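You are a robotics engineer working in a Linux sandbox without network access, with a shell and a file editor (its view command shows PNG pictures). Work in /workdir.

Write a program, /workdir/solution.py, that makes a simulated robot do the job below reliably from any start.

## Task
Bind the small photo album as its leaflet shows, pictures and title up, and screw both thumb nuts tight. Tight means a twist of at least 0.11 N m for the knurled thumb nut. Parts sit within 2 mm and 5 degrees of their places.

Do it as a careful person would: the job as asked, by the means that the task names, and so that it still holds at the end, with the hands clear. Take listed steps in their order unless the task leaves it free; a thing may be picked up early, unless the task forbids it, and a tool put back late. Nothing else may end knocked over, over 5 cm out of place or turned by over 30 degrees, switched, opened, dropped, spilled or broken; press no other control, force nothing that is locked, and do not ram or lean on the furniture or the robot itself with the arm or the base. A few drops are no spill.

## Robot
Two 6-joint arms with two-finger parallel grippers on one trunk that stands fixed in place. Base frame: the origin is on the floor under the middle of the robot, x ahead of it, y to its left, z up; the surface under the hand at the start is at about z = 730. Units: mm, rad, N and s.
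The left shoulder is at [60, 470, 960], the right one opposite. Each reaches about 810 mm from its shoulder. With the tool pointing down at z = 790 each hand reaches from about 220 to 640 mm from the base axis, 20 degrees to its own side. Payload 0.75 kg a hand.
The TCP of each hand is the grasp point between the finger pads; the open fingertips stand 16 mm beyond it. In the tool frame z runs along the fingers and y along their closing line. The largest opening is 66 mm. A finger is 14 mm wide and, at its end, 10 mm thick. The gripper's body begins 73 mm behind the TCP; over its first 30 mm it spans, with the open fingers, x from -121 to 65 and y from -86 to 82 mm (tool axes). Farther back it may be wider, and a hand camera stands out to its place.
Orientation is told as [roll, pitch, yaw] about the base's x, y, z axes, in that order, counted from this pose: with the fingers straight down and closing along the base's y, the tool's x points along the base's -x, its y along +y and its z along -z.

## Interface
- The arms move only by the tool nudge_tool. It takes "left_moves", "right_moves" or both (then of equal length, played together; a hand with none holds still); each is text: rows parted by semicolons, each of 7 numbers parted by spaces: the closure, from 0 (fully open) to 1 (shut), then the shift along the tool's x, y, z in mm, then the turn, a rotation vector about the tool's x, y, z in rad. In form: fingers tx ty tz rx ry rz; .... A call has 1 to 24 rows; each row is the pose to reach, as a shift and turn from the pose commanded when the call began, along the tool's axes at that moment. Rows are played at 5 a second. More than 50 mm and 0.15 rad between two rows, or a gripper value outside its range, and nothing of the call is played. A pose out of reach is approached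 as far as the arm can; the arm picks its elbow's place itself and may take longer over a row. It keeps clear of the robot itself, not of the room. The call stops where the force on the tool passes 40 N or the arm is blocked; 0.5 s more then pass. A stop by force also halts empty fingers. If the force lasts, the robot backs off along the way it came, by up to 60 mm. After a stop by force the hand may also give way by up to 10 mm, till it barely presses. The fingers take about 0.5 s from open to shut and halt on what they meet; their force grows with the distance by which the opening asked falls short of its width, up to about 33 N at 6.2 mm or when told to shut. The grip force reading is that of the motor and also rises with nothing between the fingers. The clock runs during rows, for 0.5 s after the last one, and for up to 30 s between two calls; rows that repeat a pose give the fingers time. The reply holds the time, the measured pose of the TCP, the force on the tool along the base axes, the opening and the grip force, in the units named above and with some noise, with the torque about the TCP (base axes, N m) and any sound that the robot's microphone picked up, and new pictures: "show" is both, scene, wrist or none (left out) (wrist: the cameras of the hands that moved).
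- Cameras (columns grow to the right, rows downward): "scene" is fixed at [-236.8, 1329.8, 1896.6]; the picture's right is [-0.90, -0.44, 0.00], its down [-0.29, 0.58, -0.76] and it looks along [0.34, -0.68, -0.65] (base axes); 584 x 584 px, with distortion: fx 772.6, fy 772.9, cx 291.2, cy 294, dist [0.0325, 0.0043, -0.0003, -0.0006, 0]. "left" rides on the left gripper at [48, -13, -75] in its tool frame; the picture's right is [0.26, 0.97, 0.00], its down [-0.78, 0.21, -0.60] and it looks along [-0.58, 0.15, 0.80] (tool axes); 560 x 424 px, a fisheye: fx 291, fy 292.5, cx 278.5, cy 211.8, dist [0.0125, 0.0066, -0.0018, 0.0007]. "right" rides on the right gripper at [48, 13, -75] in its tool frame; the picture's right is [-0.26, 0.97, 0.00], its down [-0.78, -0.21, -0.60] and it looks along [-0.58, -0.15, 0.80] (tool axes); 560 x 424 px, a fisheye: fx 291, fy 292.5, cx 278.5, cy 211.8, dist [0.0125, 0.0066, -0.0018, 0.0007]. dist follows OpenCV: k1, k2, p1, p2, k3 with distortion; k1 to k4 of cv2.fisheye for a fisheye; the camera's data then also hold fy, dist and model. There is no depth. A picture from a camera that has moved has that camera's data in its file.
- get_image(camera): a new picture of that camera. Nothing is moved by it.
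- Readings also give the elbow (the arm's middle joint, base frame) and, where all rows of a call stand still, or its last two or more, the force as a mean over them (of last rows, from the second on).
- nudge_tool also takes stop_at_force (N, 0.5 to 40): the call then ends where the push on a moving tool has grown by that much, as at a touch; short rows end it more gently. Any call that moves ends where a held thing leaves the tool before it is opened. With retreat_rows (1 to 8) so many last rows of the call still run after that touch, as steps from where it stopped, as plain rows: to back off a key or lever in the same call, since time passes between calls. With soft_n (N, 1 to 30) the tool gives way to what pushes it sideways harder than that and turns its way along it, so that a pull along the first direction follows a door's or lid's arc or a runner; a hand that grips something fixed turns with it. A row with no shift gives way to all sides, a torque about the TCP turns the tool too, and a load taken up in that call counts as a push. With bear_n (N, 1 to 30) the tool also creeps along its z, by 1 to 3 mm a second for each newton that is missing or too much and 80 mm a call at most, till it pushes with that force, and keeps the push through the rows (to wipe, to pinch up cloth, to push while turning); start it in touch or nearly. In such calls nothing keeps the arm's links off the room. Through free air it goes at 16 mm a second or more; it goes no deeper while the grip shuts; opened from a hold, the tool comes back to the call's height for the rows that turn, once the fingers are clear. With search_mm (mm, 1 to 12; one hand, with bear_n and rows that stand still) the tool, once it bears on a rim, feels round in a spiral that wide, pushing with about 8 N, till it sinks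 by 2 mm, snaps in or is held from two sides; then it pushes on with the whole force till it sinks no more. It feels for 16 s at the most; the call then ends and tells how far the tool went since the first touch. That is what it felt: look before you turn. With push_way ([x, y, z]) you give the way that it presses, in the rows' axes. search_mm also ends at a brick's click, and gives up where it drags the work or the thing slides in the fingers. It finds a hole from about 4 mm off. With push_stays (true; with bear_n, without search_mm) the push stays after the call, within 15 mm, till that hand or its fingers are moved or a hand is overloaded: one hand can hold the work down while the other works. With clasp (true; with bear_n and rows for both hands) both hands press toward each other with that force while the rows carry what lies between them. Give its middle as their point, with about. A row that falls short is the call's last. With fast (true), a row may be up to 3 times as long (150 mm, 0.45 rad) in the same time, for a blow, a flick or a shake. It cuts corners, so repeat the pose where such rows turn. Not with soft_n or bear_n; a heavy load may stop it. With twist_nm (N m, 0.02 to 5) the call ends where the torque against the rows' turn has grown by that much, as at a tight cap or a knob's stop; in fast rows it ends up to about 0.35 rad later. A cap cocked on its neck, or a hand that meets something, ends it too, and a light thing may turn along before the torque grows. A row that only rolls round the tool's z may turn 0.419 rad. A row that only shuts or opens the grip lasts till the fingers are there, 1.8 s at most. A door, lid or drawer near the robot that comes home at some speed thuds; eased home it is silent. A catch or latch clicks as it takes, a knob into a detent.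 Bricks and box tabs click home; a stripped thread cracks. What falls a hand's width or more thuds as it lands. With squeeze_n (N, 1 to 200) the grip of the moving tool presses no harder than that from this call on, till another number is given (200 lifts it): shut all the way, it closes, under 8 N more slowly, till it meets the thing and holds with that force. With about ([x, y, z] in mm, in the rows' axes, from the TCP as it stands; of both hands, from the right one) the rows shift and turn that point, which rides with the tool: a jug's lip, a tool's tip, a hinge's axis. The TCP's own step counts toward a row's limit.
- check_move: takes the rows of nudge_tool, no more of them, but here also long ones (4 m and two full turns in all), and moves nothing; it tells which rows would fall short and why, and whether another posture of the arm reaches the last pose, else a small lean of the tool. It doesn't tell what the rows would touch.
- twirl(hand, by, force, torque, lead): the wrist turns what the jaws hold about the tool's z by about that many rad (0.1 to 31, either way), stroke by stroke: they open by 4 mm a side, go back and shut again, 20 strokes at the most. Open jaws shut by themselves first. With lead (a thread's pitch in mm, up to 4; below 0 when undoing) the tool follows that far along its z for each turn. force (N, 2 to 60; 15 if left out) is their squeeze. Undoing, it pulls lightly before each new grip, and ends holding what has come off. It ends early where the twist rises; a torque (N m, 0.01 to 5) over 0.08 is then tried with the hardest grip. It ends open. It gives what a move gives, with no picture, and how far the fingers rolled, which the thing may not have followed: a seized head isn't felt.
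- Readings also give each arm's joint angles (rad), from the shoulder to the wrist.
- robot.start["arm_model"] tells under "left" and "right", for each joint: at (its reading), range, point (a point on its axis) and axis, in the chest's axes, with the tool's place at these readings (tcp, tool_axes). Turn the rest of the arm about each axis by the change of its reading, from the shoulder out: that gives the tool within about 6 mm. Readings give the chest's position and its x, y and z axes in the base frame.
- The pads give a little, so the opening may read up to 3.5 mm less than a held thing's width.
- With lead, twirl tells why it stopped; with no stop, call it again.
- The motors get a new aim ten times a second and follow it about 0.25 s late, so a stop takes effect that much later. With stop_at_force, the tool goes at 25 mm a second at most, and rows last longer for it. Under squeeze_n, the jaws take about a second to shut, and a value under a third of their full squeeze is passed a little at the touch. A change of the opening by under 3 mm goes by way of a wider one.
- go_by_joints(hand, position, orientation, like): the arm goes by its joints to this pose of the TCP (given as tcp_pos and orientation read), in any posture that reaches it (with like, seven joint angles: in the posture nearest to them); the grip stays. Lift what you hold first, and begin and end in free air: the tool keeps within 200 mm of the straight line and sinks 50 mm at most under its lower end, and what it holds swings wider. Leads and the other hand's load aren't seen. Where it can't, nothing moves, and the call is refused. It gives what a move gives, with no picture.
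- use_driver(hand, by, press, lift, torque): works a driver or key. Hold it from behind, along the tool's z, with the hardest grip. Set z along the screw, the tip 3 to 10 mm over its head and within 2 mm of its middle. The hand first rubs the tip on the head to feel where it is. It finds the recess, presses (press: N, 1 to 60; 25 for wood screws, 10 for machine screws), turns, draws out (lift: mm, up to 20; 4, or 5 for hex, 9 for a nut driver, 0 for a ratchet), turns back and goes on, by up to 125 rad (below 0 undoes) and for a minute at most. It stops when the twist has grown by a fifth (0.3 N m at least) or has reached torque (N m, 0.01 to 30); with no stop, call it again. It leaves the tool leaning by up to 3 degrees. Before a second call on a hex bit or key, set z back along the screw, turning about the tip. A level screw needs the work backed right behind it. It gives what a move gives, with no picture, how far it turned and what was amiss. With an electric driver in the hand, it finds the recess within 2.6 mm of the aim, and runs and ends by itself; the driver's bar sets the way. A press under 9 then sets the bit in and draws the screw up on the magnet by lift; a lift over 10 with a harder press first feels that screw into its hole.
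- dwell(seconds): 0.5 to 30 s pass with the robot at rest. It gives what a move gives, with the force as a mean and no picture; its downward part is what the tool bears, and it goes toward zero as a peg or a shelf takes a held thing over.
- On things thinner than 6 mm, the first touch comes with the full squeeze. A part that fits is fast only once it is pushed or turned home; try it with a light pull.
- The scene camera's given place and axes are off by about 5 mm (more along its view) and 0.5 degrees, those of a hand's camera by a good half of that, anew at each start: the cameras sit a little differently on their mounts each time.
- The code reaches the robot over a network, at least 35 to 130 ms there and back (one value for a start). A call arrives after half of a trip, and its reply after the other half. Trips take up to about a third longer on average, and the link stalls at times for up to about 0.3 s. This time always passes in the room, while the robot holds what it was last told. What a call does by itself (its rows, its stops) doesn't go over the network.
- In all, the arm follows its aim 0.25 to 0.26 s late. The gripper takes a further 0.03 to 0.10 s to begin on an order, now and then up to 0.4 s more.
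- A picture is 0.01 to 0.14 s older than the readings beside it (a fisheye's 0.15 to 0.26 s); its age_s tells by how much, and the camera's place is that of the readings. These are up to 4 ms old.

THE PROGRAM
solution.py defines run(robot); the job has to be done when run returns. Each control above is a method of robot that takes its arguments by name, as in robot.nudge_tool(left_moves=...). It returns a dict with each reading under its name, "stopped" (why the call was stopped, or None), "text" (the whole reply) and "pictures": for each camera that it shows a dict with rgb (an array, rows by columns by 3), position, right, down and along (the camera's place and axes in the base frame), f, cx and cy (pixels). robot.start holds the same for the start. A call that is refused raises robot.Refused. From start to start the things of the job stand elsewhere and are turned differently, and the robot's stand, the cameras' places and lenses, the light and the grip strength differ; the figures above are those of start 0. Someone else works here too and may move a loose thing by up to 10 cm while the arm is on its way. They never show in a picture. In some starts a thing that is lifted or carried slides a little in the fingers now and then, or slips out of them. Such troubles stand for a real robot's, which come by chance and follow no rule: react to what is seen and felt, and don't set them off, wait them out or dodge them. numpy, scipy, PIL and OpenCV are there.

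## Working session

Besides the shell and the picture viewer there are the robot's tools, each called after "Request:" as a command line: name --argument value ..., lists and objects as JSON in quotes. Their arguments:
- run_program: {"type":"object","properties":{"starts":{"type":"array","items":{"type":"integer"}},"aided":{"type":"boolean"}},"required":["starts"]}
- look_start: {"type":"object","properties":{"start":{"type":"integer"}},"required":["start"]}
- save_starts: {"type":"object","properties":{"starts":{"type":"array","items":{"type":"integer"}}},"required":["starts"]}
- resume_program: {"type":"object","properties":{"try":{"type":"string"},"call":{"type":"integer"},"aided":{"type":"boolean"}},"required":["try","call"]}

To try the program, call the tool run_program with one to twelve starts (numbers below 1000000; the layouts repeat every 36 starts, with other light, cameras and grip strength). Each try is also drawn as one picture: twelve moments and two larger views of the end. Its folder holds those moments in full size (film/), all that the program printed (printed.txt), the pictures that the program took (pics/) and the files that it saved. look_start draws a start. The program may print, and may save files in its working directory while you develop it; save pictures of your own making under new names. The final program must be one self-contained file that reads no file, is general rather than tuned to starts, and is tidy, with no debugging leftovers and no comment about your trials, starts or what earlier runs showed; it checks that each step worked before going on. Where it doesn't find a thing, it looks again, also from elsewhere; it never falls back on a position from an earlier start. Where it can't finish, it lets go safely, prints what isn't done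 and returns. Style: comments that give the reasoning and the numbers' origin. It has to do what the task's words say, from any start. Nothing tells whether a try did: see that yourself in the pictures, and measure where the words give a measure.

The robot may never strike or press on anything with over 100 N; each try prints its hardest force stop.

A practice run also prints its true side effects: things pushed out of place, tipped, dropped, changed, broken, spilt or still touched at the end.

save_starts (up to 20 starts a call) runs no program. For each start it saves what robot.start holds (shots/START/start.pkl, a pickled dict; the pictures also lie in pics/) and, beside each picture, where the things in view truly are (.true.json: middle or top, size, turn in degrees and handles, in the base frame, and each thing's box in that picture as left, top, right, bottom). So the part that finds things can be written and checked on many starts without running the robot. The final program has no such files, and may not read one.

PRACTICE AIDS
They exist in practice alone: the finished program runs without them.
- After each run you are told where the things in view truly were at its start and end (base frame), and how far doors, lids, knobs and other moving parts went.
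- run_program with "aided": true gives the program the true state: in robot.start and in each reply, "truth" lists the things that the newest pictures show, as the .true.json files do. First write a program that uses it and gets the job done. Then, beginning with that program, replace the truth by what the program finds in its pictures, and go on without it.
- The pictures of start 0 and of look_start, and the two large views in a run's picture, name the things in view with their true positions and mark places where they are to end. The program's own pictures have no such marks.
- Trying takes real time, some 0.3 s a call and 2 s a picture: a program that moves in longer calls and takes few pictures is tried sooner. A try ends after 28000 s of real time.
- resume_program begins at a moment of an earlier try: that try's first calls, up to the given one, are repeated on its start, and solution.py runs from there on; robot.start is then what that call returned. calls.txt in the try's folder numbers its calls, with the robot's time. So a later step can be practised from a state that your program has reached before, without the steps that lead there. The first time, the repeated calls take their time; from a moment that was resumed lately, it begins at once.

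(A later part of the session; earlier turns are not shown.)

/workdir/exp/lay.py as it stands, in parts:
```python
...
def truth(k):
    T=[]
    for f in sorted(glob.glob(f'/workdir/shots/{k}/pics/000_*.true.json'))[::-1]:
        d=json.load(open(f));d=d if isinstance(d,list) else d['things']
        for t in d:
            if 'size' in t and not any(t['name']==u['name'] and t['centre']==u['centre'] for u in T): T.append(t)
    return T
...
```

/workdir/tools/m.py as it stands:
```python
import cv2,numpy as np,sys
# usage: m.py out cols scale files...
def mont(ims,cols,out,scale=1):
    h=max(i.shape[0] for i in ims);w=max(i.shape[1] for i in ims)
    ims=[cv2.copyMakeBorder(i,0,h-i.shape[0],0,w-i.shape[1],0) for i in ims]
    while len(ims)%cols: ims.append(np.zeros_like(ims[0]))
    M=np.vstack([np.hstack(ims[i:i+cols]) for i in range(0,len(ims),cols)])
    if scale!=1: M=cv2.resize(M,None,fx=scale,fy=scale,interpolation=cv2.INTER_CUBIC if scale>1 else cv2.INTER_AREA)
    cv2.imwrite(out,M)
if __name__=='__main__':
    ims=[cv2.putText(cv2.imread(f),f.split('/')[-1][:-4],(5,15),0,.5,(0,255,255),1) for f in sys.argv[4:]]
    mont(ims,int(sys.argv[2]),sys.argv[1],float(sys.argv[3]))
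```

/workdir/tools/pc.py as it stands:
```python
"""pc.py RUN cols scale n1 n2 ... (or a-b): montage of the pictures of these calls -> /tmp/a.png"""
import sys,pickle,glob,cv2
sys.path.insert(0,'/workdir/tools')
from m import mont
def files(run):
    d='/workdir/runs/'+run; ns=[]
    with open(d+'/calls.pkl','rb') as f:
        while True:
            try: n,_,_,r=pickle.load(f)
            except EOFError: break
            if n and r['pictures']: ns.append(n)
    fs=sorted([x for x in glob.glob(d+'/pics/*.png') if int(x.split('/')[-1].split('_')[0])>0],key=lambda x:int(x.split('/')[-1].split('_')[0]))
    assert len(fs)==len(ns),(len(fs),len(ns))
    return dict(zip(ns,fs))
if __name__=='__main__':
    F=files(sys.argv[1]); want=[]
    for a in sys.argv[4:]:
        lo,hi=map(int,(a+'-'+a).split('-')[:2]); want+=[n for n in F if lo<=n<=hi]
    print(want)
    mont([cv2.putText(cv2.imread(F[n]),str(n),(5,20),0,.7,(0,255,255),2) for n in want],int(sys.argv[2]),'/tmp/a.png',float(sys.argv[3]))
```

```bash
cd /workdir && cat src/i_planning.py src/j_survey.py src/y_dbg.py
```

```text
# ------------------------------------------------------------------------------------ planning
# A hold is a part's pose in the tool's axes. Choices are weighed by costs without a unit.

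GRIP_DEPTH = 2.5            # how far the fingertips reach below a leaf where there is room
NUT_DEPTH = 5.5             # and beyond the middle of a nut's head
TILTS = np.radians(np.arange(-30, 51, 5))       # beyond these the gripper's body meets the table
REGRASP_COST = 4.0          # of laying a part down somewhere better and taking it again
STAND_FRONT, STAND_TOP = 184.0, 847.0           # the robot's own stand, with a margin
# The hand's outermost points: the ends of the fingers' rail, the camera, the bracket opposite
# to it and the fingers' backs.
HAND = np.array([(x, side * y, z) for side in (-1, 1) for x, y, z in (
    (10, 86, -73), (-10, 86, -73), (65, 15, -73), (65, 15, -100), (-110, 20, -88),
    (-125, 20, -125), (-24, 30, -38), (10, 45, -55), (-10, 45, -55))], float)


def opening_for(shape):
    """Five millimetres to spare on each side, as far as the gripper opens."""
    return min(FULL_OPENING, shape.width + 10)


def spots_of(places, points):
    """The same points carried by each of several poses."""
    turned = np.asarray(points, float) @ places[..., :3, :3].swapaxes(-1, -2)
    return turned + places[..., None, :3, 3]


def tilt_of(tools):
    return np.arctan2(-tools[..., 2, 0], -tools[..., 2, 2])


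def reach_costs(arm, tools):
    """An arm's cost for each pose; it is endless where the hand would meet the robot's stand."""
    points = spots_of(tools, HAND)
    meets = ((points[..., 0] < STAND_FRONT) & (points[..., 2] < STAND_TOP)).any(-1)
    return np.where(meets, np.inf, arm.kinematics.stretch(tools))


class Relief:
    """The heights of all that the hand must keep clear of, with 2 mm to spare all round."""

    CELL = 1.5
    CORNER, SIZE = np.array([0.0, -600.0]), np.array([600, 900])
    BODY = patch(180, 164, -73, 26, middle=(-28, 0))        # the gripper's, from its description

    def __init__(self, scene, without):
        points = scene.surface(without)
        points = points[np.argsort(points[:, 2])]
        heights = np.full(self.SIZE, TABLE, np.float32)
        heights[self.cells(points)] = points[:, 2]
        self.heights = cv2.dilate(heights, np.ones((3, 3)))
        self.broad = cv2.dilate(heights, np.ones((17, 17)))

    def cells(self, points):
        index = np.clip(np.int32((points[..., :2] - self.CORNER) / self.CELL), 0, self.SIZE - 1)
        return index[..., 0], index[..., 1]

    def under(self, points):
        return self.heights[self.cells(points)]

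    def lift(self, tools, shape=None):
        """How far the tool must rise from each pose to grip or free a part there, or stay shut."""
        held, inner = (shape.width / 2, opening_for(shape) / 2) if shape else (0, 0)
        finger = [(x, y, FINGERTIP) for x in (-7, 0, 7)
                  for y in (held, inner, inner + 5, inner + 9.5)]
        finger += [(x, inner + y, FINGERTIP - rise) for rise in (12, 40)
                   for x in (-7 - 0.35 * rise, 0, 8 + 0.2 * rise) for y in (0, 9.5 + 0.5 * rise)]
        fingers = spots_of(tools, np.vstack([finger, np.multiply(finger, (1, -1, 1))]))
        body = spots_of(tools, self.BODY)
        return np.maximum((self.under(fingers) - fingers[..., 2]).max(1, initial=0),
                          (self.broad[self.cells(body)] - body[..., 2]).max(1) + 3)


# Across a leaf, with the camera toward either end, at any offset from the middle and any tilt.
LEAF_GRASPS = np.array([flip @ tool_pose(offset, 0, 0, 0, tilt) @ pose((0, 0, -FINGERTIP))
                        for flip in (np.eye(4), HALF_TURN) for offset in range(-75, 76, 10)
                        for tilt in TILTS])


def unrolled(place, share=1.0, height=0.0):
    """A leaf's pose, turned about a line along it toward where its short edges are level."""
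    roll = np.arctan2(place[2, 1], place[2, 2])
    return place @ pose((0, 0, height), (-share * roll, 0, 0)) @ pose((0, 0, -height))


def leaf_grasps(part, relief):
    """Poses of the tool at a leaf or spacer, what each lacks of the full depth, and its cost."""
    shape = part.shape
    # A spacer is too narrow to tell its roll; the jaws right it. At a leaf that leans sideways
    # the hand may lean less than the leaf does, or its lower finger would ride over the edge.
    place = unrolled(part.pose, 1.0, SPACER / 2) if shape is SPACER_STRIP else part.pose
    shares = (0, 1 / 3, 2 / 3, 1) if abs(place[2, 1]) > 0.06 else (0,)
    frames = np.repeat([unrolled(place, share) for share in shares], len(LEAF_GRASPS), axis=0)
    tools = frames @ np.tile(LEAF_GRASPS, (len(shares), 1, 1))
    corners = [(x, side * shape.width / 2, FINGERTIP) for side in (-1, 1) for x in (-7, 7)]
    higher_tip = spots_of(inverse(place) @ tools, corners)[..., 2].reshape(-1, 2, 2).min(2).max(1)
    tools[:, :3, 3] -= frames[:, :3, 2] * (higher_tip + GRIP_DEPTH)[:, None]
    lift = relief.lift(tools, shape)
    tools[:, :3, 3] += frames[:, :3, 2] * lift[:, None]
    # Under 1.5 mm of bite a grasp grows doubtful; on a page the photos' edge may still catch.
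    lacking = np.maximum(0, lift - GRIP_DEPTH - (shape.thickness - 1.5))
    return tools, lift, 0.15 * lift + (0.8 if shape.is_page else 2.0) * lacking ** 1.5


def nut_grasps(part, relief):
    """Poses of the tool at a nut's head. The jaws close across the axis of one that leans."""
    axis, asides = part.pose[:3, 2], np.array([-3.5, 0, 3.5])
    yaws = np.arange(24) * np.pi / 12
    if lean_of(part.pose) > 0.3:
        yaws = np.arctan2(axis[1], axis[0]) + np.array([0, np.pi])
    tools = np.array([tool_pose(*carry(part.pose, (0, 0, NUT_HEAD)), yaw, tilt)
                      @ pose((aside, 0, NUT_DEPTH - FINGERTIP))
                      for yaw in yaws for tilt in TILTS for aside in asides])
    lift = relief.lift(tools, NUT)
    tools[:, 2, 3] += lift
    # Laid down at the utmost tilt, the nut should stand nearly upright.
    tilts = tilt_of(inverse(part.pose) @ tools)
    return tools, lift, ((lift / 2.5) ** 2 + abs(np.resize(asides, len(tools))) / 3
                         + abs(tilts - np.clip(tilts, TILTS[0], TILTS[-1])) / 0.05)


def seating_costs(arm, shape, grasps, seats, relief, leeway=1.0):
    """What it costs to bring a part to each seat (rows) with each grasp (in the part's axes).

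    Also returns how far above its seat it must be let go, which is little for a leaf: one that
    falls down the posts tends to wedge. A spacer is let go over the photos beside it.
    """
    tools = (np.array(seats)[:, None] @ grasps).reshape(-1, 4, 4)
    lift = relief.lift(tools, shape)
    tilt = tilt_of(tools)
    limit = {SPACER_STRIP: 3.0, NUT: -3.5}.get(shape, 0.0) + 4 * leeway
    possible = ((lift < limit) & (abs(tools[:, 2, 1]) < 0.09 * leeway)
                & (abs(tilt - 0.1) < 0.45 + 0.1 * leeway))
    costs = np.where(possible, reach_costs(arm, tools) + (tilt / 0.38) ** 2, np.inf)
    return costs.reshape(len(seats), -1), lift.reshape(len(seats), -1)


def offset_costs(shape, grasps):
    """Best is 20 mm toward the camera's end: then the camera sees both holes of a held leaf."""
    offsets = spots_of(grasps, [(0, 0, FINGERTIP)])[:, 0, 0] * -np.sign(grasps[:, 1, 1])
    return ((offsets - 20) / (30 if shape is SPACER_STRIP else 45)) ** 2 * (shape is not NUT)


def failure_costs(tools, failures):
    """Poses near one at which the hand has failed are shunned."""
    apart = [np.linalg.norm((tools - failure)[:, :3, 1:] * (60, 20, 1), axis=(1, 2))
             for failure in failures]
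    return sum(3 * np.exp(-(distance / 20) ** 2) for distance in apart)


def reaches_from_above(arm, tool):
    return arm.reaches(tool, backed(tool, 100))


class Grasp:
    """The cheapest way to take a part: straight to its seat or, failing that, to lay it down.

    A hand that is `poised` over the part stays there unless another grasp is clearly better.
    """

    def __init__(self, scene, arms, part, seats, failures, poised=None):
        self.part, self.wanted, self.cost = part, bool(seats) and not part.may_be_rolled, np.inf
        shape, relief = part.shape, Relief(scene, part)
        tools, lifts, costs = (nut_grasps if shape is NUT else leaf_grasps)(part, relief)
        costs = costs + failure_costs(tools, failures)
        grasps = inverse(unrolled(part.pose) if shape is SPACER_STRIP else part.pose) @ tools
        awkward = offset_costs(shape, grasps) + (tilt_of(tools) / 0.9) ** 2
        options = []
        for arm in arms:
            taking = costs + reach_costs(arm, tools)
            if poised:
                apart = np.linalg.norm((tools - poised.tool)[:, :3] * (40, 40, 40, 1), axis=(1, 2))
                taking += np.where(arm is poised.arm, np.minimum(apart / 40, 0.8), 0.8)
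            ways = [(None, REGRASP_COST * bool(seats) + awkward / 2)]
            if self.wanted:
                ways += zip(seats, seating_costs(arm, shape, grasps, seats, relief)[0] + awkward)
            options += [(taking[i] + cost[i], arm, seat, i) for seat, cost in ways
                        for i in np.flatnonzero(taking + cost < 60)]
        reaches = functools.cache(lambda arm, i: reaches_from_above(arm, tools[i]))
        for total, arm, seat, i in sorted(options, key=lambda option: option[0])[:600]:
            if reaches(arm, i) and (seat is None or reaches_from_above(arm, seat @ grasps[i])):
                self.cost, self.arm, self.tool, self.lift = total, arm, tools[i], lifts[i]
                self.direct = seat is not None  # dbg
                break


class Pull:
    """The cheapest way to draw a leaf from where the hand can't straddle it.

    That is close to the robot's stand or far out. The shut fingers reach in at a slant, hook
    behind the leaf near one end and go by `way`, toward the middle of the arm's reach.
    """

    def __init__(self, scene, arms, part, failures):
        self.part, self.cost, relief = part, np.inf, Relief(scene, part)
        across, lengths = unit(np.cross(part.pose[:3, 0], (0, 0, 1))), np.arange(0, 81, 5.0)
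        for side, offset, swerve, tilt in itertools.product((-1, 1), (-75, -60, -45, 45, 60, 75),
                                                            (-0.4, 0, 0.4), (0.55, 0.7)):
            edge = carry(part.pose, (offset, side * part.shape.width / 2, 0))
            way = turn((0, 0, swerve)) @ across * side
            hook = edge - across * side * (6 + 10 * abs(swerve)) - (0, 0, GRIP_DEPTH)
            tool = tool_pose(*hook, np.arctan2(way[1], way[0]), tilt) @ pose((-7, 0, -FINGERTIP))
            lifts = relief.lift(np.array([pose(way * length) @ tool for length in lengths]))
            front = edge + (lengths + part.shape.width + 3)[:, None] * way
            count = np.cumprod((lifts < GRIP_DEPTH + 2) & (relief.under(front) < edge[2] + 4)).sum()
            if count < 6:
                continue
            tool, way = raised(tool, lifts[:count].max()), way * lengths[count - 1]
            for arm in arms:
                middle = (380, arm.kinematics.shoulder[1] / 2)
                before, after = (np.linalg.norm(spot[:2] - middle) for spot in (edge, edge + way))
                cost = (2 * REGRASP_COST + after / 200 + (after - before) / 25 + abs(swerve) + tilt
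                        + (reach_costs(arm, tool[None]) + failure_costs(tool[None], failures))[0])
                if after < before - 15 and cost < self.cost and arm.reaches(tool, pose(way) @ tool):
                    self.cost, self.arm, self.tool, self.way = cost, arm, tool, way


def plan_seating(scene, arm, part, hold, seats=None):
    """The seat for a held part and the height over it at which to let go; None if none suits."""
    seats, grasp = seats or scene.seats(part.shape), inverse(hold)
    costs, lifts = seating_costs(arm, part.shape, grasp[None], seats, Relief(scene, part), 1.8)
    return next(((seats[i], lifts[i, 0]) for i in np.argsort(costs[:, 0])
                 if costs[i, 0] < np.inf and reaches_from_above(arm, seats[i] @ grasp)), None)


def resting_places(scene, shape, relief):
    """Level poses in which a part can lie, on free table or across a rest, and their costs."""
    ground = scene.ground
    free = (ground.free > 0.5) & (relief.under(ground.SPOTS) == TABLE)
    room = cv2.distanceTransform(cv2.medianBlur(np.uint8(free), 3), cv2.DIST_L2, 3) * ground.CELL
    spots = ground.SPOTS[::4, ::4][room[::4, ::4] > shape.width / 2 + 12] + (0, 0, TABLE)
    places = np.tile([flat_pose(0, 0, 0, yaw) for yaw in np.arange(24) * np.pi / 12],
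                     (len(spots), 1, 1))
    places[:, :3, 3] = np.repeat(spots, 24, axis=0)
    outline = patch(shape.length, shape.width, step=12)
    spare = room[ground.cells(spots_of(places, outline))].min(1, initial=99)
    places, costs = places[spare > 5], 10 / np.minimum(spare[spare > 5], 25)
    # Rails give the fingers room to reach below a leaf. Laid over one rail only, it tips by some
    # degrees until its other end is on the table.
    across = [(rest @ flat_pose(x, y, RAIL_HEIGHT, np.radians(side * 90 + skew)), abs(y) / 70)
              for rest, length in scene.rests for side in (-1, 1) for skew in (-30, -15, 0, 15, 30)
              for y in (-100, -80, -12, 0, 12, 80, 100) for x in np.arange(-length, length, 8)
              if abs(x) + 60 * abs(np.tan(np.radians(skew))) + shape.width / 4 + 15 < length / 2]
    if across and shape is not NUT:
        across, tipping = map(np.array, zip(*across))
        around = spots_of(across, patch(shape.length + 10, shape.width + 10, step=8))
        clear = (np.isin(relief.under(around) - TABLE, (0, REST_BOARD, RAIL_HEIGHT)).all(1)
                 & (ground.table[ground.cells(around)].mean(1) > 0.9))
        places, costs = np.vstack([places, across[clear]]), np.r_[costs, tipping[clear]]
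    return places, costs + np.linalg.norm(places[:, :2, 3] - scene.jig[:2, 3], axis=1) / 300


def plan_parking(scene, arms, arm, part, grasp):
    """Where to lay a held part down so that it can be taken to its seat from there.

    `grasp` is the tool's pose in the part's axes. Returns the part's pose as it is let go.
    """
    shape, relief = part.shape, Relief(scene, part)
    places, costs = resting_places(scene, shape, relief)
    costs += reach_costs(arm, places @ grasp)
    order = np.argsort(costs)[:min(4000, np.isfinite(costs).sum())]
    places, costs = places[order], costs[order]
    # The next grasps that would do, reckoned with the fingertips as low as the part's underside.
    nexts = np.array([flip @ tool_pose(offset * (shape is not NUT), 0, 7 * abs(np.sin(tilt)), 0, tilt)
                      @ pose((0, 0, -FINGERTIP)) for flip in (np.eye(4), HALF_TURN)
                      for offset in (20, 40) for tilt in TILTS[2:-2:2]])
    onward = np.full(len(places), 2 * REGRASP_COST)
    for other in arms:
        seating = seating_costs(other, shape, nexts, scene.seats(shape), relief)[0].min(0)
        onward = np.minimum(onward, (reach_costs(other, places[:, None] @ nexts) + seating
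                                     + offset_costs(shape, nexts)).min(1, initial=np.inf))
    lifts = relief.lift(places @ grasp, shape)
    for i in np.argsort(costs + onward + lifts / 8)[:400]:
        place = raised(places[i], lifts[i])
        if reaches_from_above(arm, place @ grasp):
            return place
    return None


def choose(scene, arms, failures, poised=None):
    """The next move: the part whose turn it is or else what lies on it or over its seat."""
    shape, options = scene.next_shape, []
    for part in scene.of(shape):
        first, moves = next((other for other in scene.parts if scene.is_over_seat(other)), part), 0
        while moves < 3 and (upper := [other for other in scene.parts if other.lies_on(first)]):
            first, moves = upper[0], moves + 1
        plan = Grasp(scene, arms, first, scene.seats(shape) * (first.shape is shape), failures, poised)
        if plan.cost > 2 * REGRASP_COST and first.shape is not NUT:
            plan = min(plan, Pull(scene, arms, first, failures), key=lambda plan: plan.cost)
        # A part with few edges found may be half hidden, or not there at all.
        doubtful = part.support < 60 and shape is not NUT
        options.append((plan.cost + 10 * moves + 2 * doubtful, plan))
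    cost, plan = min(options, key=lambda option: option[0], default=(np.inf, None))
    return plan if cost < np.inf else None
# ------------------------------------------------------------------------------ looking around

# Stations of the tool as x and y from the jig, height, yaw and tilt; y and yaw are mirrored for
# the right arm. The camera looks back past the fingers, away from the side that its yaw tells.
OVERVIEW = [(-75, 330, 980, np.pi, -0.25), (65, 330, 980, np.pi, -0.2), (185, 300, 960, np.pi, 0),
            (65, 480, 980, np.pi / 2, -0.1), (65, 330, 980, np.pi / 2, 0),
            (65, 170, 960, np.pi / 2, 0)]
AT_THE_JIG = [(0, 20, 880, np.pi / 2, 0), (0, 40, 860, np.pi / 2, 0.3),
              (30, 10, 880, -np.pi / 2, -0.2), (50, 40, 900, np.pi, 0)]
AHEAD = np.array([335.0, 0.0])      # the middle of the space that both arms reach


class Hands:
    """Both arms. They take turns, because one that is close by bends the other's way."""

    def __init__(self, robot):
        self.arms = [Arm(robot, side) for side in ("left", "right")]
        self.arm, self.priors = self.arms[1], {}
        for arm in self.arms:
            arm.take_aim()

    def use(self, arm):
        if arm is not self.arm:
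            self.arm.park()
            self.arm = arm

    def look_from(self, x, y, z, yaw, tilt):
        """A picture from this station or the nearest within reach, in a list; else none."""
        arm = self.arm
        home = np.array([360, 0.6 * arm.kinematics.shoulder[1]])
        for share, swerve in itertools.product(np.arange(0, 0.9, 0.08), (0, 0.3, -0.3)):
            place = tool_pose(*((x, y) + share * (home - (x, y))), z, yaw + swerve, tilt)
            if arm.reaches(place):
                arm.travel(place)
                return [arm.look()]
        return []

    def tour(self, arm, stations, origin):
        """Pictures from some stations. The table ends sooner on the right than on the left."""
        self.use(arm)
        arm.grip(FULL_OPENING)
        side, scale = (1, 1.0) if arm.side == "left" else (-1, 0.55)
        return [view for x, y, z, yaw, tilt in stations for view in
                self.look_from(origin[0] + x, origin[1] + side * scale * y, z, side * yaw, tilt)]

    def gauge_camera(self, views):
        """Learns a camera's place on the tool and its colour cast from its first pictures."""
        arm = self.arm
        arm.kinematics.errors[10:], information = calibrate_mount(views)
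        prior = np.diag(ERROR_SIGMA ** -2.0)
        prior[10:, 10:] = np.linalg.inv(np.linalg.inv(information)
                                        + spread(0.3, 0.3, 0.3, 0.001, 0.001, 0.001))
        self.priors[arm.kinematics] = (arm.kinematics.errors.copy(), prior)
        for view in views:
            view.refresh()
        arm.cast = colour_cast(views)
        for view in views:
            view.balance(arm.cast)

    def survey(self):
        """Looks over the table with both hands, learns the arms' errors and finds the parts."""
        views, origin = [], AHEAD
        for arm in self.arms:
            own = self.tour(arm, OVERVIEW, origin)
            self.gauge_camera(own)
            views += own
            origin = self.find_jig(views, origin)[:2, 3]
            views += self.tour(arm, AT_THE_JIG, origin)
        scene = Scene(self.find_jig(views, origin))
        scene.update(views)
        return scene

    def find_jig(self, views, origin):
        """Calibrates the arms with these pictures, and with more if they don't show the jig."""
        for shift in ((0, -120), (60, 100), (-40, -200), None):
            sightings = landmarks(views)
            if sum(sighting.key is BACK_COVER for sighting in sightings) >= 2:
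                places = calibrate(self.priors, sightings)
                say('calibrated', len(sightings), 'misfit', np.percentile([s.misfit for s in sightings], [50, 80, 95]), show(places[BACK_COVER]))  # dbg
                for view in views:
                    view.refresh()
                return places[BACK_COVER]
            if shift:
                views += self.tour(self.arm, OVERVIEW[-2:] + AT_THE_JIG[-1:], origin + shift)
        raise Setback("the jig with the back cover isn't to be seen")

    def look_at(self, scene, spot):
        """Looks at a spot from three sides, with the arm that is nearer to it."""
        self.use(min(self.arms, key=lambda arm: np.linalg.norm(arm.kinematics.shoulder - spot)
                     - 60 * (arm is self.arm)))
        self.arm.grip(FULL_OPENING)
        toward = self.arm.kinematics.shoulder - spot
        yaws = np.arctan2(toward[1], toward[0]) + np.array([-0.9, 0, 0.9])
        scene.update([view for yaw in yaws for view in self.look_from(
            spot[0] + 60 * np.cos(yaw), spot[1] + 60 * np.sin(yaw), 910, yaw, 0)])

    def search(self, scene, attempt):
        """Looks over the whole table again, each time from other places and other sides."""
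        shift = 45 * ring(5)[2 * attempt % 5, :2]
        stations = [(x, y, z - 40, yaw + 0.5 * (-1) ** attempt, tilt) for x, y, z, yaw, tilt in OVERVIEW]
        stations += [(0, 330, 920, 0, 0), (0, 130, 920, 0.3, 0), (170, 90, 920, 2.4, 0.2)]
        for arm in sorted(self.arms, key=lambda arm: arm is not self.arm):
            scene.update(self.tour(arm, stations, scene.jig[:2, 3] + shift))
import pickle, time, sys, os, types, io
LOG = []
LIVE = [None]


def say(*a):
    if LIVE[0] is None or LIVE[0].__dict__.get('offline'):
        print(*a)
    else:
        with open('say.txt', 'a') as f:
            print('[%d %.0fs]' % (LIVE[0].n, time.process_time()), *a, file=f)


def record(arm, what, data):
    if what == 'look':
        data.number = LIVE[0].n
    elif what == 'follow':
        LOG.append(dict(n=LIVE[0].n, h=arm.side, aim=arm.aim, q=arm.joints, **data))


class Tap:
    """Logs the replies (without pictures' pixels) so that a try can be replayed offline."""
    def __init__(self, robot, n=0):
        self.robot, self.n, self.start, self.Refused = robot, n, robot.start, robot.Refused
        LIVE[0] = self
        np.set_printoptions(precision=2, suppress=True, linewidth=200)
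        self.keep('start', {}, robot.start)

    def keep(self, name, args, reply):
        slim = dict(reply, pictures={k: {a: b for a, b in p.items() if a != 'rgb'} for k, p in (reply.get('pictures') or {}).items()})
        with open('calls.pkl', 'ab') as f:
            pickle.dump((self.n, name, args, slim), f)

    def __getattr__(self, name):
        def call(**args):
            reply = getattr(self.robot, name)(**args)
            self.n += 1
            self.keep(name, args, reply)
            sounds = [l for l in reply['text'].split('\n') if 'sound' in l or 'heard' in l]
            if reply.get('stopped') or sounds:
                say('   !', name, str(reply.get('stopped'))[:150], sounds)
            return reply
        return call


def named():
    return {k: v for k, v in [(s.name, s) for s in globals().values() if isinstance(s, Shape)] + [(s.name, s) for s in PAGES]
            + [(k, v) for k, v in globals().items() if isinstance(v, type) and v.__module__ == Shape.__module__]}


def freeze(obj, path):
    names = {id(v): k for k, v in named().items()}

    class P(pickle.Pickler):
        def persistent_id(self, o):
            if o is LIVE[0]:
                return 'robot'
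            if isinstance(o, np.ndarray) and o.shape[:2] == (424, 560):
                return 'picture'
            return names.get(id(o))
    with open(path, 'wb') as f:
        P(f).dump(obj)


def thaw(path):
    names = dict(named(), robot=LIVE[0], picture=None)

    class U(pickle.Unpickler):
        def persistent_load(self, k):
            return names[k]
    with open(path, 'rb') as f:
        return U(f).load()


def show(p):
    return np.r_[p[:3, 3], np.degrees(turn_of(p[:3, :3] @ turn((0, 0, -yaw_of(p))))[:2]), np.degrees(yaw_of(p))].round(1)


def sb(a, b):
    s = step_between(a, b)
    return np.r_[s[:3], np.degrees(s[3:])].round(1)


def tell(scene):
    say('  scene:', '; '.join('%s %s n%d' % (p.shape.name[:3], show(p.pose).round().astype(int).tolist(), p.support) for p in scene.parts),
        '| rests', [show(r)[[0, 1, 5]].round().astype(int).tolist() for r, _ in scene.rests])


def describe(p):
    if p is None:
        return 'None'
    g = inverse(p.part.pose) @ p.tool
    return '%s %s %s cost %.1f at %s n%d off %.0f tilt %.0f %s' % (
        type(p).__name__, p.part.shape.name, p.arm.side, p.cost, show(p.part.pose), p.part.support, carry(g, (0, 0, 16))[0] * -np.sign(g[1, 1]),
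        np.degrees(tilt_of(p.tool)), 'lift %.1f %s' % (p.lift, 'direct' * p.direct) if isinstance(p, Grasp) else p.way)
```

```bash
cd /workdir && cat tools/lg.sh; W=260 tools/lg.sh runs/022_start6 380 600 trim; echo ------; W=300 tools/lg.sh runs/022_start10 0 300 trim
```

```text
#!/bin/bash
# lg.sh RUNDIR from to [pattern to drop]
awk -v a=$2 -v b=$3 '{n=substr($1,2)+0} n>=a && n<=b' /workdir/runs/$1/say.txt | grep -v "${4:-hold\|scene:\|anew\|trim\|closed}" | sed 's/^\[\([0-9]*\) [0-9]*s\]/\1/; s/  */ /g; s/array(//g; s/np.float64(//g; s/\[ /[/g; s/ \]/]/g; s/; the commanded pose.*//; s/(the readings.*//' | cut -c1-${W:-170}
------awk: fatal: cannot open file `/workdir/runs/runs/022_start6/say.txt' for reading: No such file or directory
awk: fatal: cannot open file `/workdir/runs/runs/022_start10/say.txt' for reading: No such file or directory
```

```bash
cd /workdir && W=420 tools/lg.sh 022_start6 380 600 'trim\|hold'; echo ------; W=520 tools/lg.sh 022_start10 0 300 'trim\|hold'
```

```text
383 PLACED spacer ([-0.7, -0.2, -0.8, -0.2, 0.1, 0.1]), 162, 0.8))
383 DONE spacer
385 PLAN Grasp green page right cost 0.4 at [526.2 -111.2 746.1 4.4 -0. 2.] n132 off 15 tilt 0 lift 0.0 direct
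391 anew Grasp green page right cost 0.6 at [526. -111. 743.7 1.7 0.5 1.8] n292 off 15 tilt -0 lift 0.0 direct
395 down [-0. -0.5 0.2 0.3 0.1 0.3]
396 closed 57.0 [-0. -0.4 0.4 0.2 -0. 0.2]
406 over [0.4 -0.1 0.2 -0. -0.1 0.2]
408 in [1.6 -0.4 -13.3 -0.3 -0.3 0.3] [-13.74 -13.02] lift 3.3
415 PLACED green page ([1. , -0.2, -0.7, -0.1, -0.2, 0.2]), 289, 0.8))
415 DONE green page
415 search for spacer
458 scene: fro [524, -23, 744, 0, 0, 2] n533; thu [268, 61, 729, 3, 0, 0] n109; thu [378, -140, 728, 0, -2, 0] n104 | rests [[525, -23, 92], [383, 295, 26]]
458 search for spacer
501 scene: fro [524, -22, 744, -2, 1, 2] n546; thu [377, -140, 729, 2, 0, 0] n118; thu [266, 61, 729, 3, -1, 0] n39 | rests [[526, -23, 92], [385, 295, 26]]
501 search for spacer
542 scene: fro [524, -22, 745, 1, 0, 1] n549; thu [378, -140, 728, 4, 1, 0] n102; thu [268, 60, 728, 3, -1, 0] n99 | rests [[525, -23, 92], [385, 295, 26]]
------
16 calibrated 25 misfit [1.04 2.73 3.58] [318.9 -10.5 743.5 0. -0. -91.8]
43 calibrated 50 misfit [1.8 3.05 7.6] [333. -2.9 743.7 -0.1 -0. -90.1]
55 calibrated 58 misfit [1.83 3.24 8.1] [333. -2.9 743.6 -0. -0. -90.2]
55 scene: blu [441, 385, 737, 0, 17, -89] n493; spa [366, 295, 746, -3, 18, 99] n326; spa [476, 94, 743, 3, -11, 52] n149; spa [280, 281, 747, -2, 0, 100] n129; ora [457, 70, 742, 0, -15, 108] n261; yel [297, 244, 748, 0, 1, -106] n223; gre [507, -188, 741, 2, 13, 82] n330; fro [569, 236, 738, -8, 3, -92] n485; thu [404, -28, 728, 0, 1, 0] n104; thu [268, -50, 730, 0, 0, 0] n91 | rests [[522, -14, 90], [345, 291, 9]]
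57 PLAN Grasp blue page left cost 5.9 at [441.2 384.8 736.7 -0.2 16.9 -88.8] n493 off 25 tilt -20 lift 4.3 
63 anew Grasp blue page left cost 4.7 at [442.6 384.5 737.3 0.1 16.1 -88.8] n242 off 25 tilt -20 lift 3.2 
70 down [0.8 -0. -2. -0.2 -0.6 -0.1]
71 closed 43.8 [0.8 0.7 -4.1 -0.3 -0.4 -0.4]
73 SETBACK the blue page has slipped out
77 ! nudge_tool None ['heard: thud']
83 scene: spa [366, 295, 744, -3, 18, 99] n326; spa [476, 94, 743, 3, -11, 52] n149; spa [280, 281, 747, -2, 0, 100] n129; ora [457, 70, 742, 0, -15, 108] n261; yel [297, 244, 748, 0, 1, -106] n223; gre [507, -188, 741, 2, 13, 82] n330; fro [570, 236, 738, -8, 3, -93] n208; thu [404, -28, 728, 0, 1, 0] n104; thu [268, -50, 730, 0, 0, 0] n91 | rests [[522, -14, 90], [345, 291, 9]]
83 search for blue page
124 scene: spa [366, 295, 746, -4, 17, 99] n275; spa [280, 281, 746, -2, 1, 100] n157; spa [475, 94, 744, 3, -12, 52] n116; ora [456, 70, 742, 0, -16, 108] n300; yel [298, 243, 748, 0, 1, -106] n536; gre [508, -188, 741, 2, 14, 82] n269; fro [569, 236, 738, -8, 3, -93] n481; thu [403, -28, 729, 0, 0, 0] n112; thu [268, -49, 730, 1, 0, 0] n107 | rests [[522, -14, 90], [346, 291, 9]]
124 search for blue page
167 scene: spa [366, 295, 746, -3, 17, 99] n296; spa [476, 94, 744, 3, -12, 52] n188; spa [323, 288, 744, -1, 2, 100] n172; spa [280, 281, 745, -1, 0, 100] n125; ora [457, 70, 742, 1, -16, 108] n370; yel [297, 244, 748, 0, 1, -106] n412; gre [520, -192, 735, 2, 25, -99] n261; fro [569, 236, 739, -8, 3, -93] n499; thu [405, -28, 728, 0, 0, 0] n80; thu [268, -49, 729, 0, -1, 0] n71; thu [452, 78, 741, -2, 3, 0] n50 | rests [[522, -14, 90], [343, 291, 9]]
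167 search for blue page
208 scene: spa [366, 295, 746, -4, 18, 99] n252; spa [324, 290, 745, -2, 2, 99] n109; spa [530, 166, 752, 3, -2, 53] n72; spa [279, 281, 744, 1, -3, 99] n92; ora [456, 70, 742, 0, -15, 108] n466; yel [298, 244, 748, 1, 2, -106] n361; gre [518, -190, 734, 5, 34, -98] n262; fro [569, 236, 739, -8, 3, -93] n424; thu [404, -28, 729, 1, 1, 0] n112; thu [268, -49, 729, 0, -1, 0] n101; thu [452, 78, 741, -2, 3, 0] n50 | rests [[522, -14, 90], [346, 291, 9]]
```

```bash
cd /workdir && python tools/pc.py 022_start10 3 0.8 58-84; W=520 tools/lg.sh 022_start6 0 380 'trim\|hold\|anew\|closed\|down \[\|over\|  in' 
```

```text
[61, 63, 73, 79, 81, 83]
16 calibrated 19 misfit [1.82 6.57 9.88] [331.8 -1.4 744.2 0. -0. -90.]
42 calibrated 58 misfit [2.31 5.76 13.71] [332.5 -0.6 744.4 0.1 0. -89.8]
54 calibrated 71 misfit [2.32 5.5 13.51] [331.3 -0.7 744. 0.1 0. -89.8]
54 scene: blu [466, 52, 743, 1, -10, 179] n600; spa [270, 179, 735, -6, 0, 98] n306; spa [585, 207, 738, 2, 31, 79] n276; spa [417, 324, 745, -3, 9, 114] n207; spa [313, 369, 745, -8, 14, 118] n178; ora [529, -200, 743, -1, 0, 2] n393; yel [358, 322, 748, 0, 0, 63] n526; gre [526, -112, 744, 0, 0, 2] n348; fro [525, -22, 744, 0, 1, 2] n545; thu [377, -140, 728, -2, -2, 0] n119; thu [267, 60, 730, 2, -1, 0] n71 | rests [[525, -20, 92], [383, 295, 26]]
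56 PLAN Grasp blue page left cost 0.3 at [466.3 52. 743.4 0.8 -9.5 178.7] n600 off 15 tilt 5 lift 0.0 direct
90 PLACED blue page ([0.5, 0.9, -1.3, 1.4, -0.2, -0.3]), 316, 0.83))
90 DONE blue page
90 PLAN Grasp spacer left cost 4.0 at [269.5 179.1 735.3 -5.7 -0.4 97.5] n306 off 25 tilt 9 lift 0.0 
118 PLAN Grasp spacer left cost 0.3 at [521.7 102.3 746. 0. 0. 1.5] n166 off 15 tilt 5 lift 0.0 direct
149 PLACED spacer ([-0. , 0.3, 0.1, 0.2, 0.4, -0.1]), 161, 0.79))
149 DONE spacer
152 PLAN Grasp orange page right cost 0.1 at [528.7 -200.5 743.4 -1. 0.2 1.8] n393 off 15 tilt -5 lift 0.0 direct
189 PLACED orange page ([-0.5, 0.3, -0.1, -0.8, 0.7, -0.]), 279, 0.76))
189 DONE orange page
192 PLAN Grasp spacer left cost 4.4 at [584.3 208.6 739.8 1.2 30.4 78.3] n276 off 25 tilt 15 lift 0.0 
203 SETBACK the fingers missed the spacer
213 scene: spa [416, 325, 745, -3, 8, 114] n97; spa [314, 368, 746, -7, 14, 117] n111; yel [358, 322, 748, 0, 0, 63] n526; gre [526, -111, 746, 4, 0, 2] n132; fro [524, -29, 743, 4, 0, 2] n76; thu [377, -140, 728, -3, -2, 0] n54; thu [267, 60, 730, 2, -1, 0] n71 | rests [[525, -22, 92], [381, 295, 26]]
213 PLAN Grasp yellow page left cost 0.2 at [358.3 322.2 747.7 -0.5 -0.5 62.9] n526 off 15 tilt 30 lift 0.2 
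240 PLAN Grasp spacer left cost 0.2 at [418.7 324.4 745.4 -3.7 8.4 113.8] n112 off 25 tilt 5 lift 0.0 direct
272 PLACED spacer ([-1. , -0.5, -0.6, 1.1, 0. , -0.4]), 163, 0.77))
272 DONE spacer
272 PLAN Grasp yellow page left cost 0.6 at [521.3 115.5 746. 0. 0. -163.5] n222 off 5 tilt -0 lift 0.0 direct
322 PLACED yellow page ([0.2, 0.9, -1.5, 0.8, -0.1, -0.2]), 252, 0.77))
322 DONE yellow page
322 PLAN Grasp spacer left cost 1.2 at [309.2 376.3 736.8 1.2 -0.4 113.6] n108 off 25 tilt 11 lift 0.0 direct
346 PLAN Grasp spacer left cost 0.3 at [520.8 134.5 746. 0. 0. 31.5] n137 off 15 tilt 5 lift 0.0 direct
```

View /tmp/a.png

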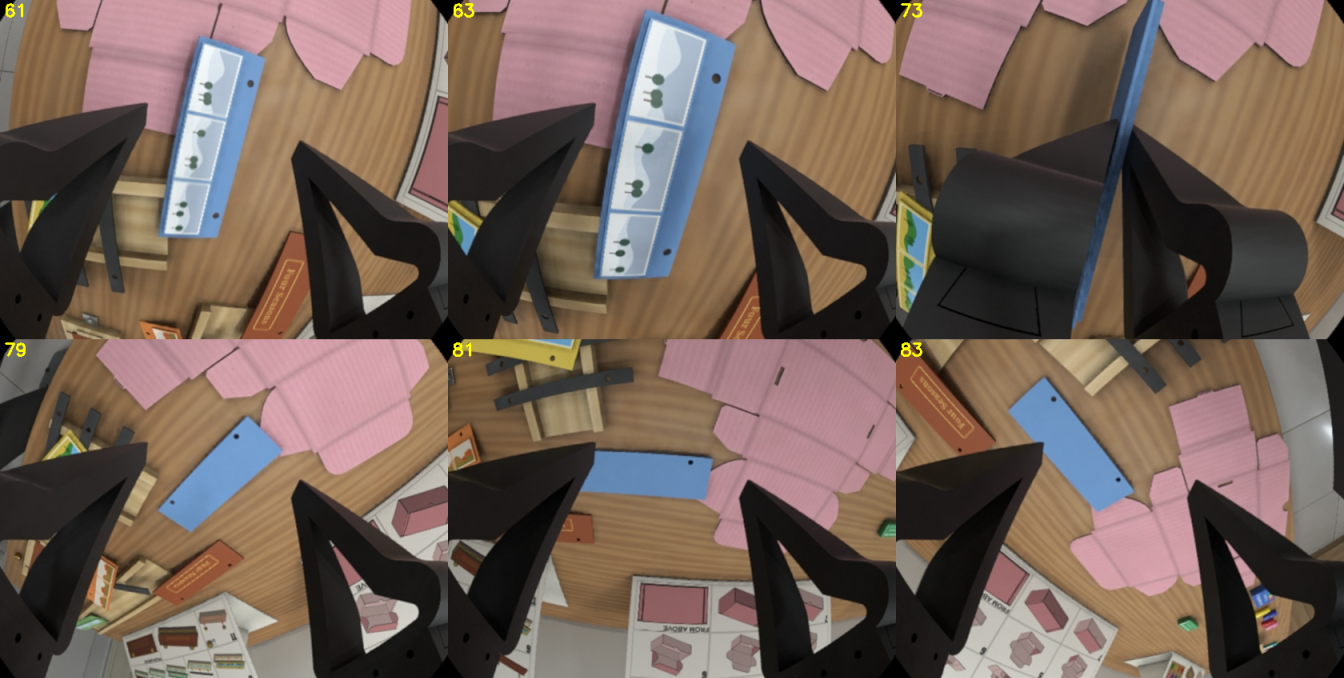

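```bash
cd /workdir && W=520 tools/lg.sh 022_start6 190 213 'xxx'; python tools/pc.py 022_start6 3 0.8 192-214; cat exp/lay.py | head -70
```

```text
192 PLAN Grasp spacer left cost 4.4 at [584.3 208.6 739.8 1.2 30.4 78.3] n276 off 25 tilt 15 lift 0.0 
198 anew Grasp spacer left cost 4.4 at [584.9 207.4 738.5 1.4 30.8 78.6] n155 off 25 tilt 15 lift 0.0 
201 trim 0 worst 0.68
202 down [-0.7 -2.7 2.1 0.6 0. -0.2]
203 closed 2.0 [-0.5 -1.4 2.3 0.1 0. -0.2]
203 SETBACK the fingers missed the spacer
213 scene: spa [416, 325, 745, -3, 8, 114] n97; spa [314, 368, 746, -7, 14, 117] n111; yel [358, 322, 748, 0, 0, 63] n526; gre [526, -111, 746, 4, 0, 2] n132; fro [524, -29, 743, 4, 0, 2] n76; thu [377, -140, 728, -3, -2, 0] n54; thu [267, 60, 730, 2, -1, 0] n71 | rests [[525, -22, 92], [381, 295, 26]]
213 PLAN Grasp yellow page left cost 0.2 at [358.3 322.2 747.7 -0.5 -0.5 62.9] n526 off 15 tilt 30 lift 0.2 
[196, 198, 209, 211, 213]
import json,numpy as np,cv2,sys,glob
sys.path.insert(0,'/workdir/tools');from m import mont
def truth(k):
    T=[]
    for f in sorted(glob.glob(f'/workdir/shots/{k}/pics/000_*.true.json'))[::-1]:
        d=json.load(open(f));d=d if isinstance(d,list) else d['things']
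        for t in d:
            if 'size' in t and not any(t['name']==u['name'] and t['centre']==u['centre'] for u in T): T.append(t)
    return T
COL={'blue':(255,120,40),'orange':(0,140,255),'yellow':(0,230,230),'green':(0,190,0),'front':(40,40,170),'back':(90,90,200),'album spacer':(50,50,50),'nut':(200,0,200),'rest':(170,210,230)}
def draw(T,title='',S=.5):
    I=np.full((int(560*S),int(900*S),3),245,np.uint8);f=lambda p:np.int32(np.c_[(600-p[:,1])*S,(720-p[:,0])*S]*8)
    for s in(470,-470): cv2.circle(I,tuple(f(np.array([[60,s]]))[0].tolist()),int(588*S*8),(200,200,200),1,cv2.LINE_AA,3)
    for t in sorted(T,key=lambda t:t['centre'][2]-(100 if 'rest' in t['name'] or 'back' in t['name'] else 0)):
        c=[v for k,v in COL.items() if k in t['name']]
        if not c: continue
        a=np.radians(t['yaw']);R=np.array([[np.cos(a),-np.sin(a)],[np.sin(a),np.cos(a)]]);w,h=t['size'][:2]
        P=lambda q:f(np.array(q,float)@R.T+t['centre'][:2])
        q=P([(-w/2,-h/2),(w/2,-h/2),(w/2,h/2),(-w/2,h/2)]);cv2.fillConvexPoly(I,q,c[0],cv2.LINE_AA,3);cv2.polylines(I,[q],True,(255,255,255),1,cv2.LINE_AA,3)
        if h==58:
            for p in P([(-60,21),(60,21)]): cv2.circle(I,tuple(p.tolist()),14,(0,0,0),-1,cv2.LINE_AA,3)
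        if t['tilt']>8: cv2.putText(I,str(t['tilt']),tuple((P([(0,0)])[0]//8).tolist()),0,.4,(0,0,255),1)
    cv2.putText(I,title,(3,16),0,.6,(0,0,0),2);return I
if __name__=='__main__':
    for n,r in(('a',range(20)),('b',range(20,36))): mont([draw(truth(k),str(k)) for k in r],4,f'/workdir/view/{n}.png')
```

View /tmp/a.png

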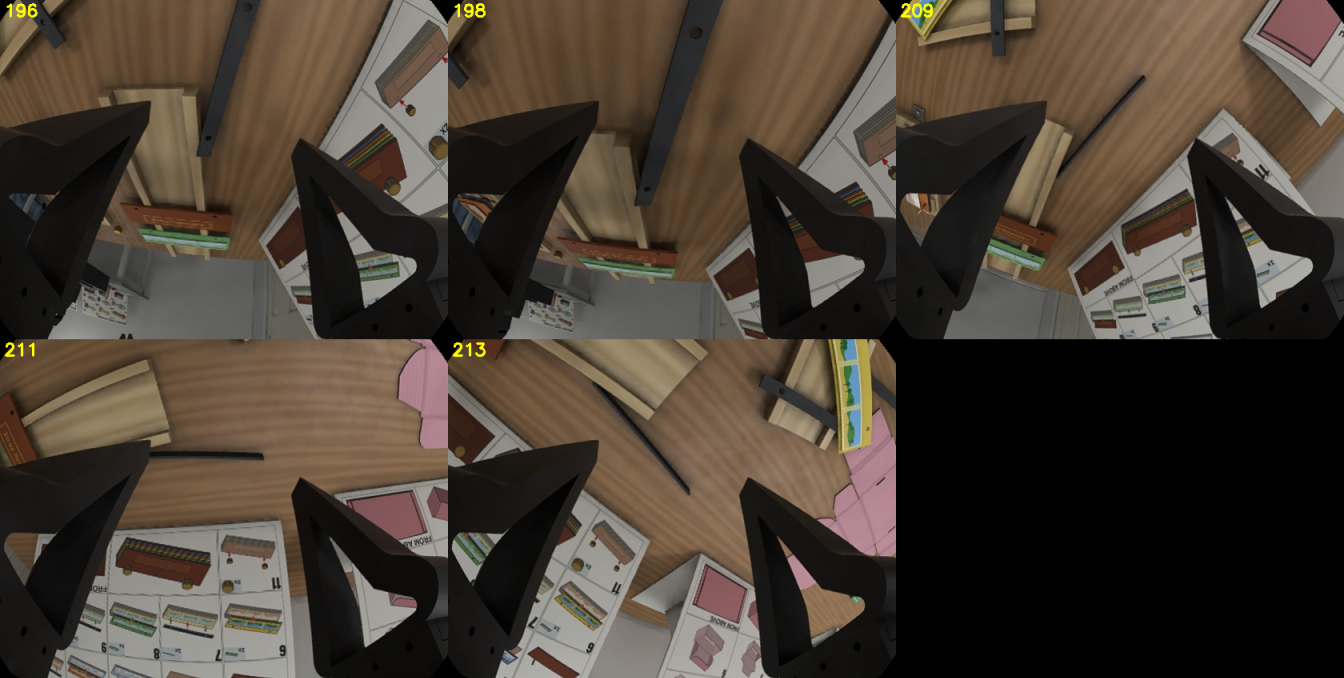

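```bash
cd /workdir && cat exp/p1.py; python - <<'E'
import sys; sys.path.insert(0,'exp')
from lay import truth
for k in range(36):
    print(k,[(t['name'].replace('album ','')[:6],t['tilt'],round(t['centre'][2]-730)) for t in truth(k) if t.get('tilt',0)>2 and 'album' in t['name'] or 'nut' in t['name'] and t.get('tilt',0)>2])
print(truth(10)[0])
E
```

```text
"""planner dry run on the true layouts (parts' poses from centre/yaw; tilt direction guessed from foot/top)"""
from t6 import *
from lay import truth
class FA:
    def __init__(s,st,h): s.kinematics=Kinematics(st,h);s.side=h
    reaches=Arm.reaches
def scene(k):
    T=truth(k);j=[t for t in T if 'back c' in t['name']][0];sc=Scene(flat_pose(*j['centre'],np.radians(j['yaw'])));jx,jy=j['centre'][:2]
    sc.ground.table[:]=(sc.ground.SPOTS[...,0]>jx-160)&(sc.ground.SPOTS[...,1]>jy-260)
    sc.rests=[(flat_pose(*t['centre'][:2],730,np.radians(t['yaw'])),t['size'][0]) for t in T if 'rest' in t['name']]
    P=sc.ground.SPOTS;sc.ground.free[:]=(P[...,0]>jx-150)&(P[...,0]<jx+340)&(P[...,1]>jy-255)&(P[...,1]<jy+380)
    todo=[]
    for t in T:
        sh=name2shape(t['name'])
        if sh and sh is not BACK_COVER: todo.append((t['centre'][2]-(20 if sh is SPACER_STRIP else 0),sh,t))
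    for _,sh,t in sorted(todo,key=lambda a:a[0]):
        rl=Relief(sc,None);tl=np.radians(min(t['tilt'],180-t['tilt']));best=None
        for az in np.radians(np.arange(0,360,5)):
            p=flat_pose(*t['centre'],np.radians(t['yaw']))@pose(rotation=tl*np.array([np.cos(az),np.sin(az),0]))@pose((0,0,-sh.height/2))
            u=carry(p,patch(sh.length,sh.width,0,5));e=abs(u[:,2].min()-t['foot_top_z'][0])+np.maximum(0,rl.heights[rl.cells(u)]-u[:,2]).mean()*3
            if best is None or e<best[0]: best=(e,p)
        sc.parts.append(Part(sh,best[1]))
    return sc
def dry(k):
    st=pickle.load(open(f'/workdir/shots/{k}/start.pkl','rb'));A=[FA(st,h) for h in('left','right')];sc=scene(k);out=[]
    for sh in LEAVES+[NUT,NUT]:
        if not sc.of(sh): out.append('-');sc.stacked+=[sh]*(sh is not NUT);continue
        for n in range(6):
            G=[(Grasp(sc,A,p,sc.seats(sh),[]),[q for q in sc.parts if q.lies_on(p)]) for p in sc.of(sh)]
            g,b=min(G,key=lambda x:x[0].cost+6*len(x[1]))
            if b: g=Grasp(sc,A,b[0],[],[])
            if g.part.shape is not NUT and g.cost>8:
                u=Pull(sc,A,g.part,[])
                if u.cost<g.cost:
                    p=g.part;e=np.sign((u.tool[:3,3]-p.middle)@p.pose[:3,0]);far=carry(p.pose,(-e*40,0,0));near=carry(p.pose,(e*65,0,0))+u.way*.85;d=unit(near-far)
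                    out.append('(PULL%s%.0f %.0f)'%(u.arm.side[0],u.cost,np.linalg.norm(u.way)));p.pose=flat_pose(*(near-65*d)[:2],p.pose[2,3],np.arctan2(d[1],d[0]));continue
            if g.cost==np.inf: out.append(sh.name[:2]+'!NOGRASP%s'%g.part.middle.round());break
            p=g.part;gr=inverse(unrolled(p.pose) if p.shape is SPACER_STRIP else p.pose)@g.tool
            tag='%s%s%.0f/%d'%(p.shape.name[:2],g.arm.side[0].upper(),g.cost,np.degrees(tilt_of(gr)).round())
            if g.cost>8: tag+=str(p.middle.round())
            if g.direct: out.append(tag);break
            if p.shape is NUT: gr=tool_pose(0,0,NUT_HEAD,0,np.clip(tilt_of(gr),TILTS[0],TILTS[-1]))@pose((0,0,NUT_DEPTH-FINGERTIP))
            pl=plan_parking(sc,A,g.arm,p,gr)
            if pl is None: out.append('(%s NOPARK)'%tag);break
            out.append('(%s%s^%d)'%('B:' if b else '',tag,pl[2,3]-730));p.pose=flat_pose(*pl[:2,3],746 if pl[2,3]>745 and max([0]+[Relief(sc,p).under(carry(pl,patch(100,2))).max()])>745 else 730,yaw_of(pl))
        sc.parts.remove(g.part)
        if sh is NUT: sc.nutted.append(HOLE_X)
        else: sc.stacked.append(sh)
    print(k,' '.join(out),flush=True)
if __name__=='__main__':
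    for k in sys.argv[1:]: dry(int(k))
0 [('blue p', 4, 20), ('spacer', 3, 18)]
1 [('blue p', 12, 12), ('spacer', 8, 24), ('orange', 23, 14), ('yellow', 8, 15), ('spacer', 7, 15)]
2 [('orange', 23, 15), ('spacer', 9, 15), ('yellow', 7, 12), ('green ', 15, 24), ('spacer', 10, 17), ('knurle', 15, 17)]
3 [('spacer', 6, 13), ('green ', 8, 7), ('spacer', 180, 1)]
4 [('yellow', 3, 19)]
5 [('spacer', 9, 25), ('spacer', 9, 21), ('yellow', 9, 18)]
6 [('blue p', 10, 17), ('spacer', 5, 9), ('spacer', 18, 10)]
7 [('yellow', 14, 17), ('spacer', 9, 24), ('front ', 18, 13)]
8 [('spacer', 9, 14), ('yellow', 7, 12)]
9 []
10 [('blue p', 16, 11), ('orange', 15, 16), ('green ', 14, 14), ('spacer', 15, 17), ('front ', 8, 14)]
11 [('orange', 7, 14), ('yellow', 5, 13), ('green ', 9, 14)]
12 [('blue p', 6, 16), ('spacer', 6, 13), ('orange', 9, 16), ('spacer', 6, 10), ('yellow', 7, 15)]
13 [('blue p', 5, 21)]
14 [('spacer', 6, 13), ('yellow', 23, 18)]
15 [('yellow', 5, 14)]
16 [('orange', 22, 16), ('spacer', 10, 14)]
17 [('orange', 6, 11), ('spacer', 6, 14), ('knurle', 6, 20)]
18 [('yellow', 12, 18)]
19 [('blue p', 10, 18), ('orange', 14, 10), ('spacer', 16, 29), ('yellow', 14, 15), ('spacer', 7, 11)]
20 [('blue p', 10, 17), ('yellow', 7, 16), ('spacer', 7, 12)]
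21 [('yellow', 13, 17), ('spacer', 11, 15)]
22 [('blue p', 6, 21), ('orange', 8, 14)]
23 [('orange', 9, 14), ('yellow', 8, 18), ('spacer', 8, 24), ('green ', 21, 17), ('spacer', 10, 10), ('knurle', 9, 17)]
24 [('blue p', 4, 14), ('spacer', 8, 13), ('orange', 6, 11), ('yellow', 11, 20), ('spacer', 5, 18), ('knurle', 87, 8)]
25 [('orange', 5, 11), ('spacer', 180, 1), ('yellow', 7, 13), ('knurle', 18, 17)]
26 [('orange', 9, 17), ('spacer', 9, 15), ('yellow', 3, 20)]
27 [('orange', 6, 12), ('yellow', 9, 12), ('knurle', 87, 8)]
28 [('spacer', 9, 15), ('spacer', 16, 6), ('yellow', 16, 21), ('spacer', 60, 11), ('spacer', 4, 21)]
29 []
30 [('blue p', 3, 21), ('yellow', 9, 13)]
31 [('blue p', 21, 16), ('orange', 5, 8), ('yellow', 4, 21)]
32 [('blue p', 12, 16)]
33 [('spacer', 5, 25)]
34 [('blue p', 4, 20)]
35 [('spacer', 10, 16), ('yellow', 22, 13), ('spacer', 4, 20)]
{'name': 'blue album page', 'centre': [443.0, 388.0, 741.0], 'size': [170.0, 58.0, 5.0], 'yaw': -89.0, 'tilt': 16, 'foot_top_z': [730.0, 752.0], 'box': [170, 354, 252, 433]}
```

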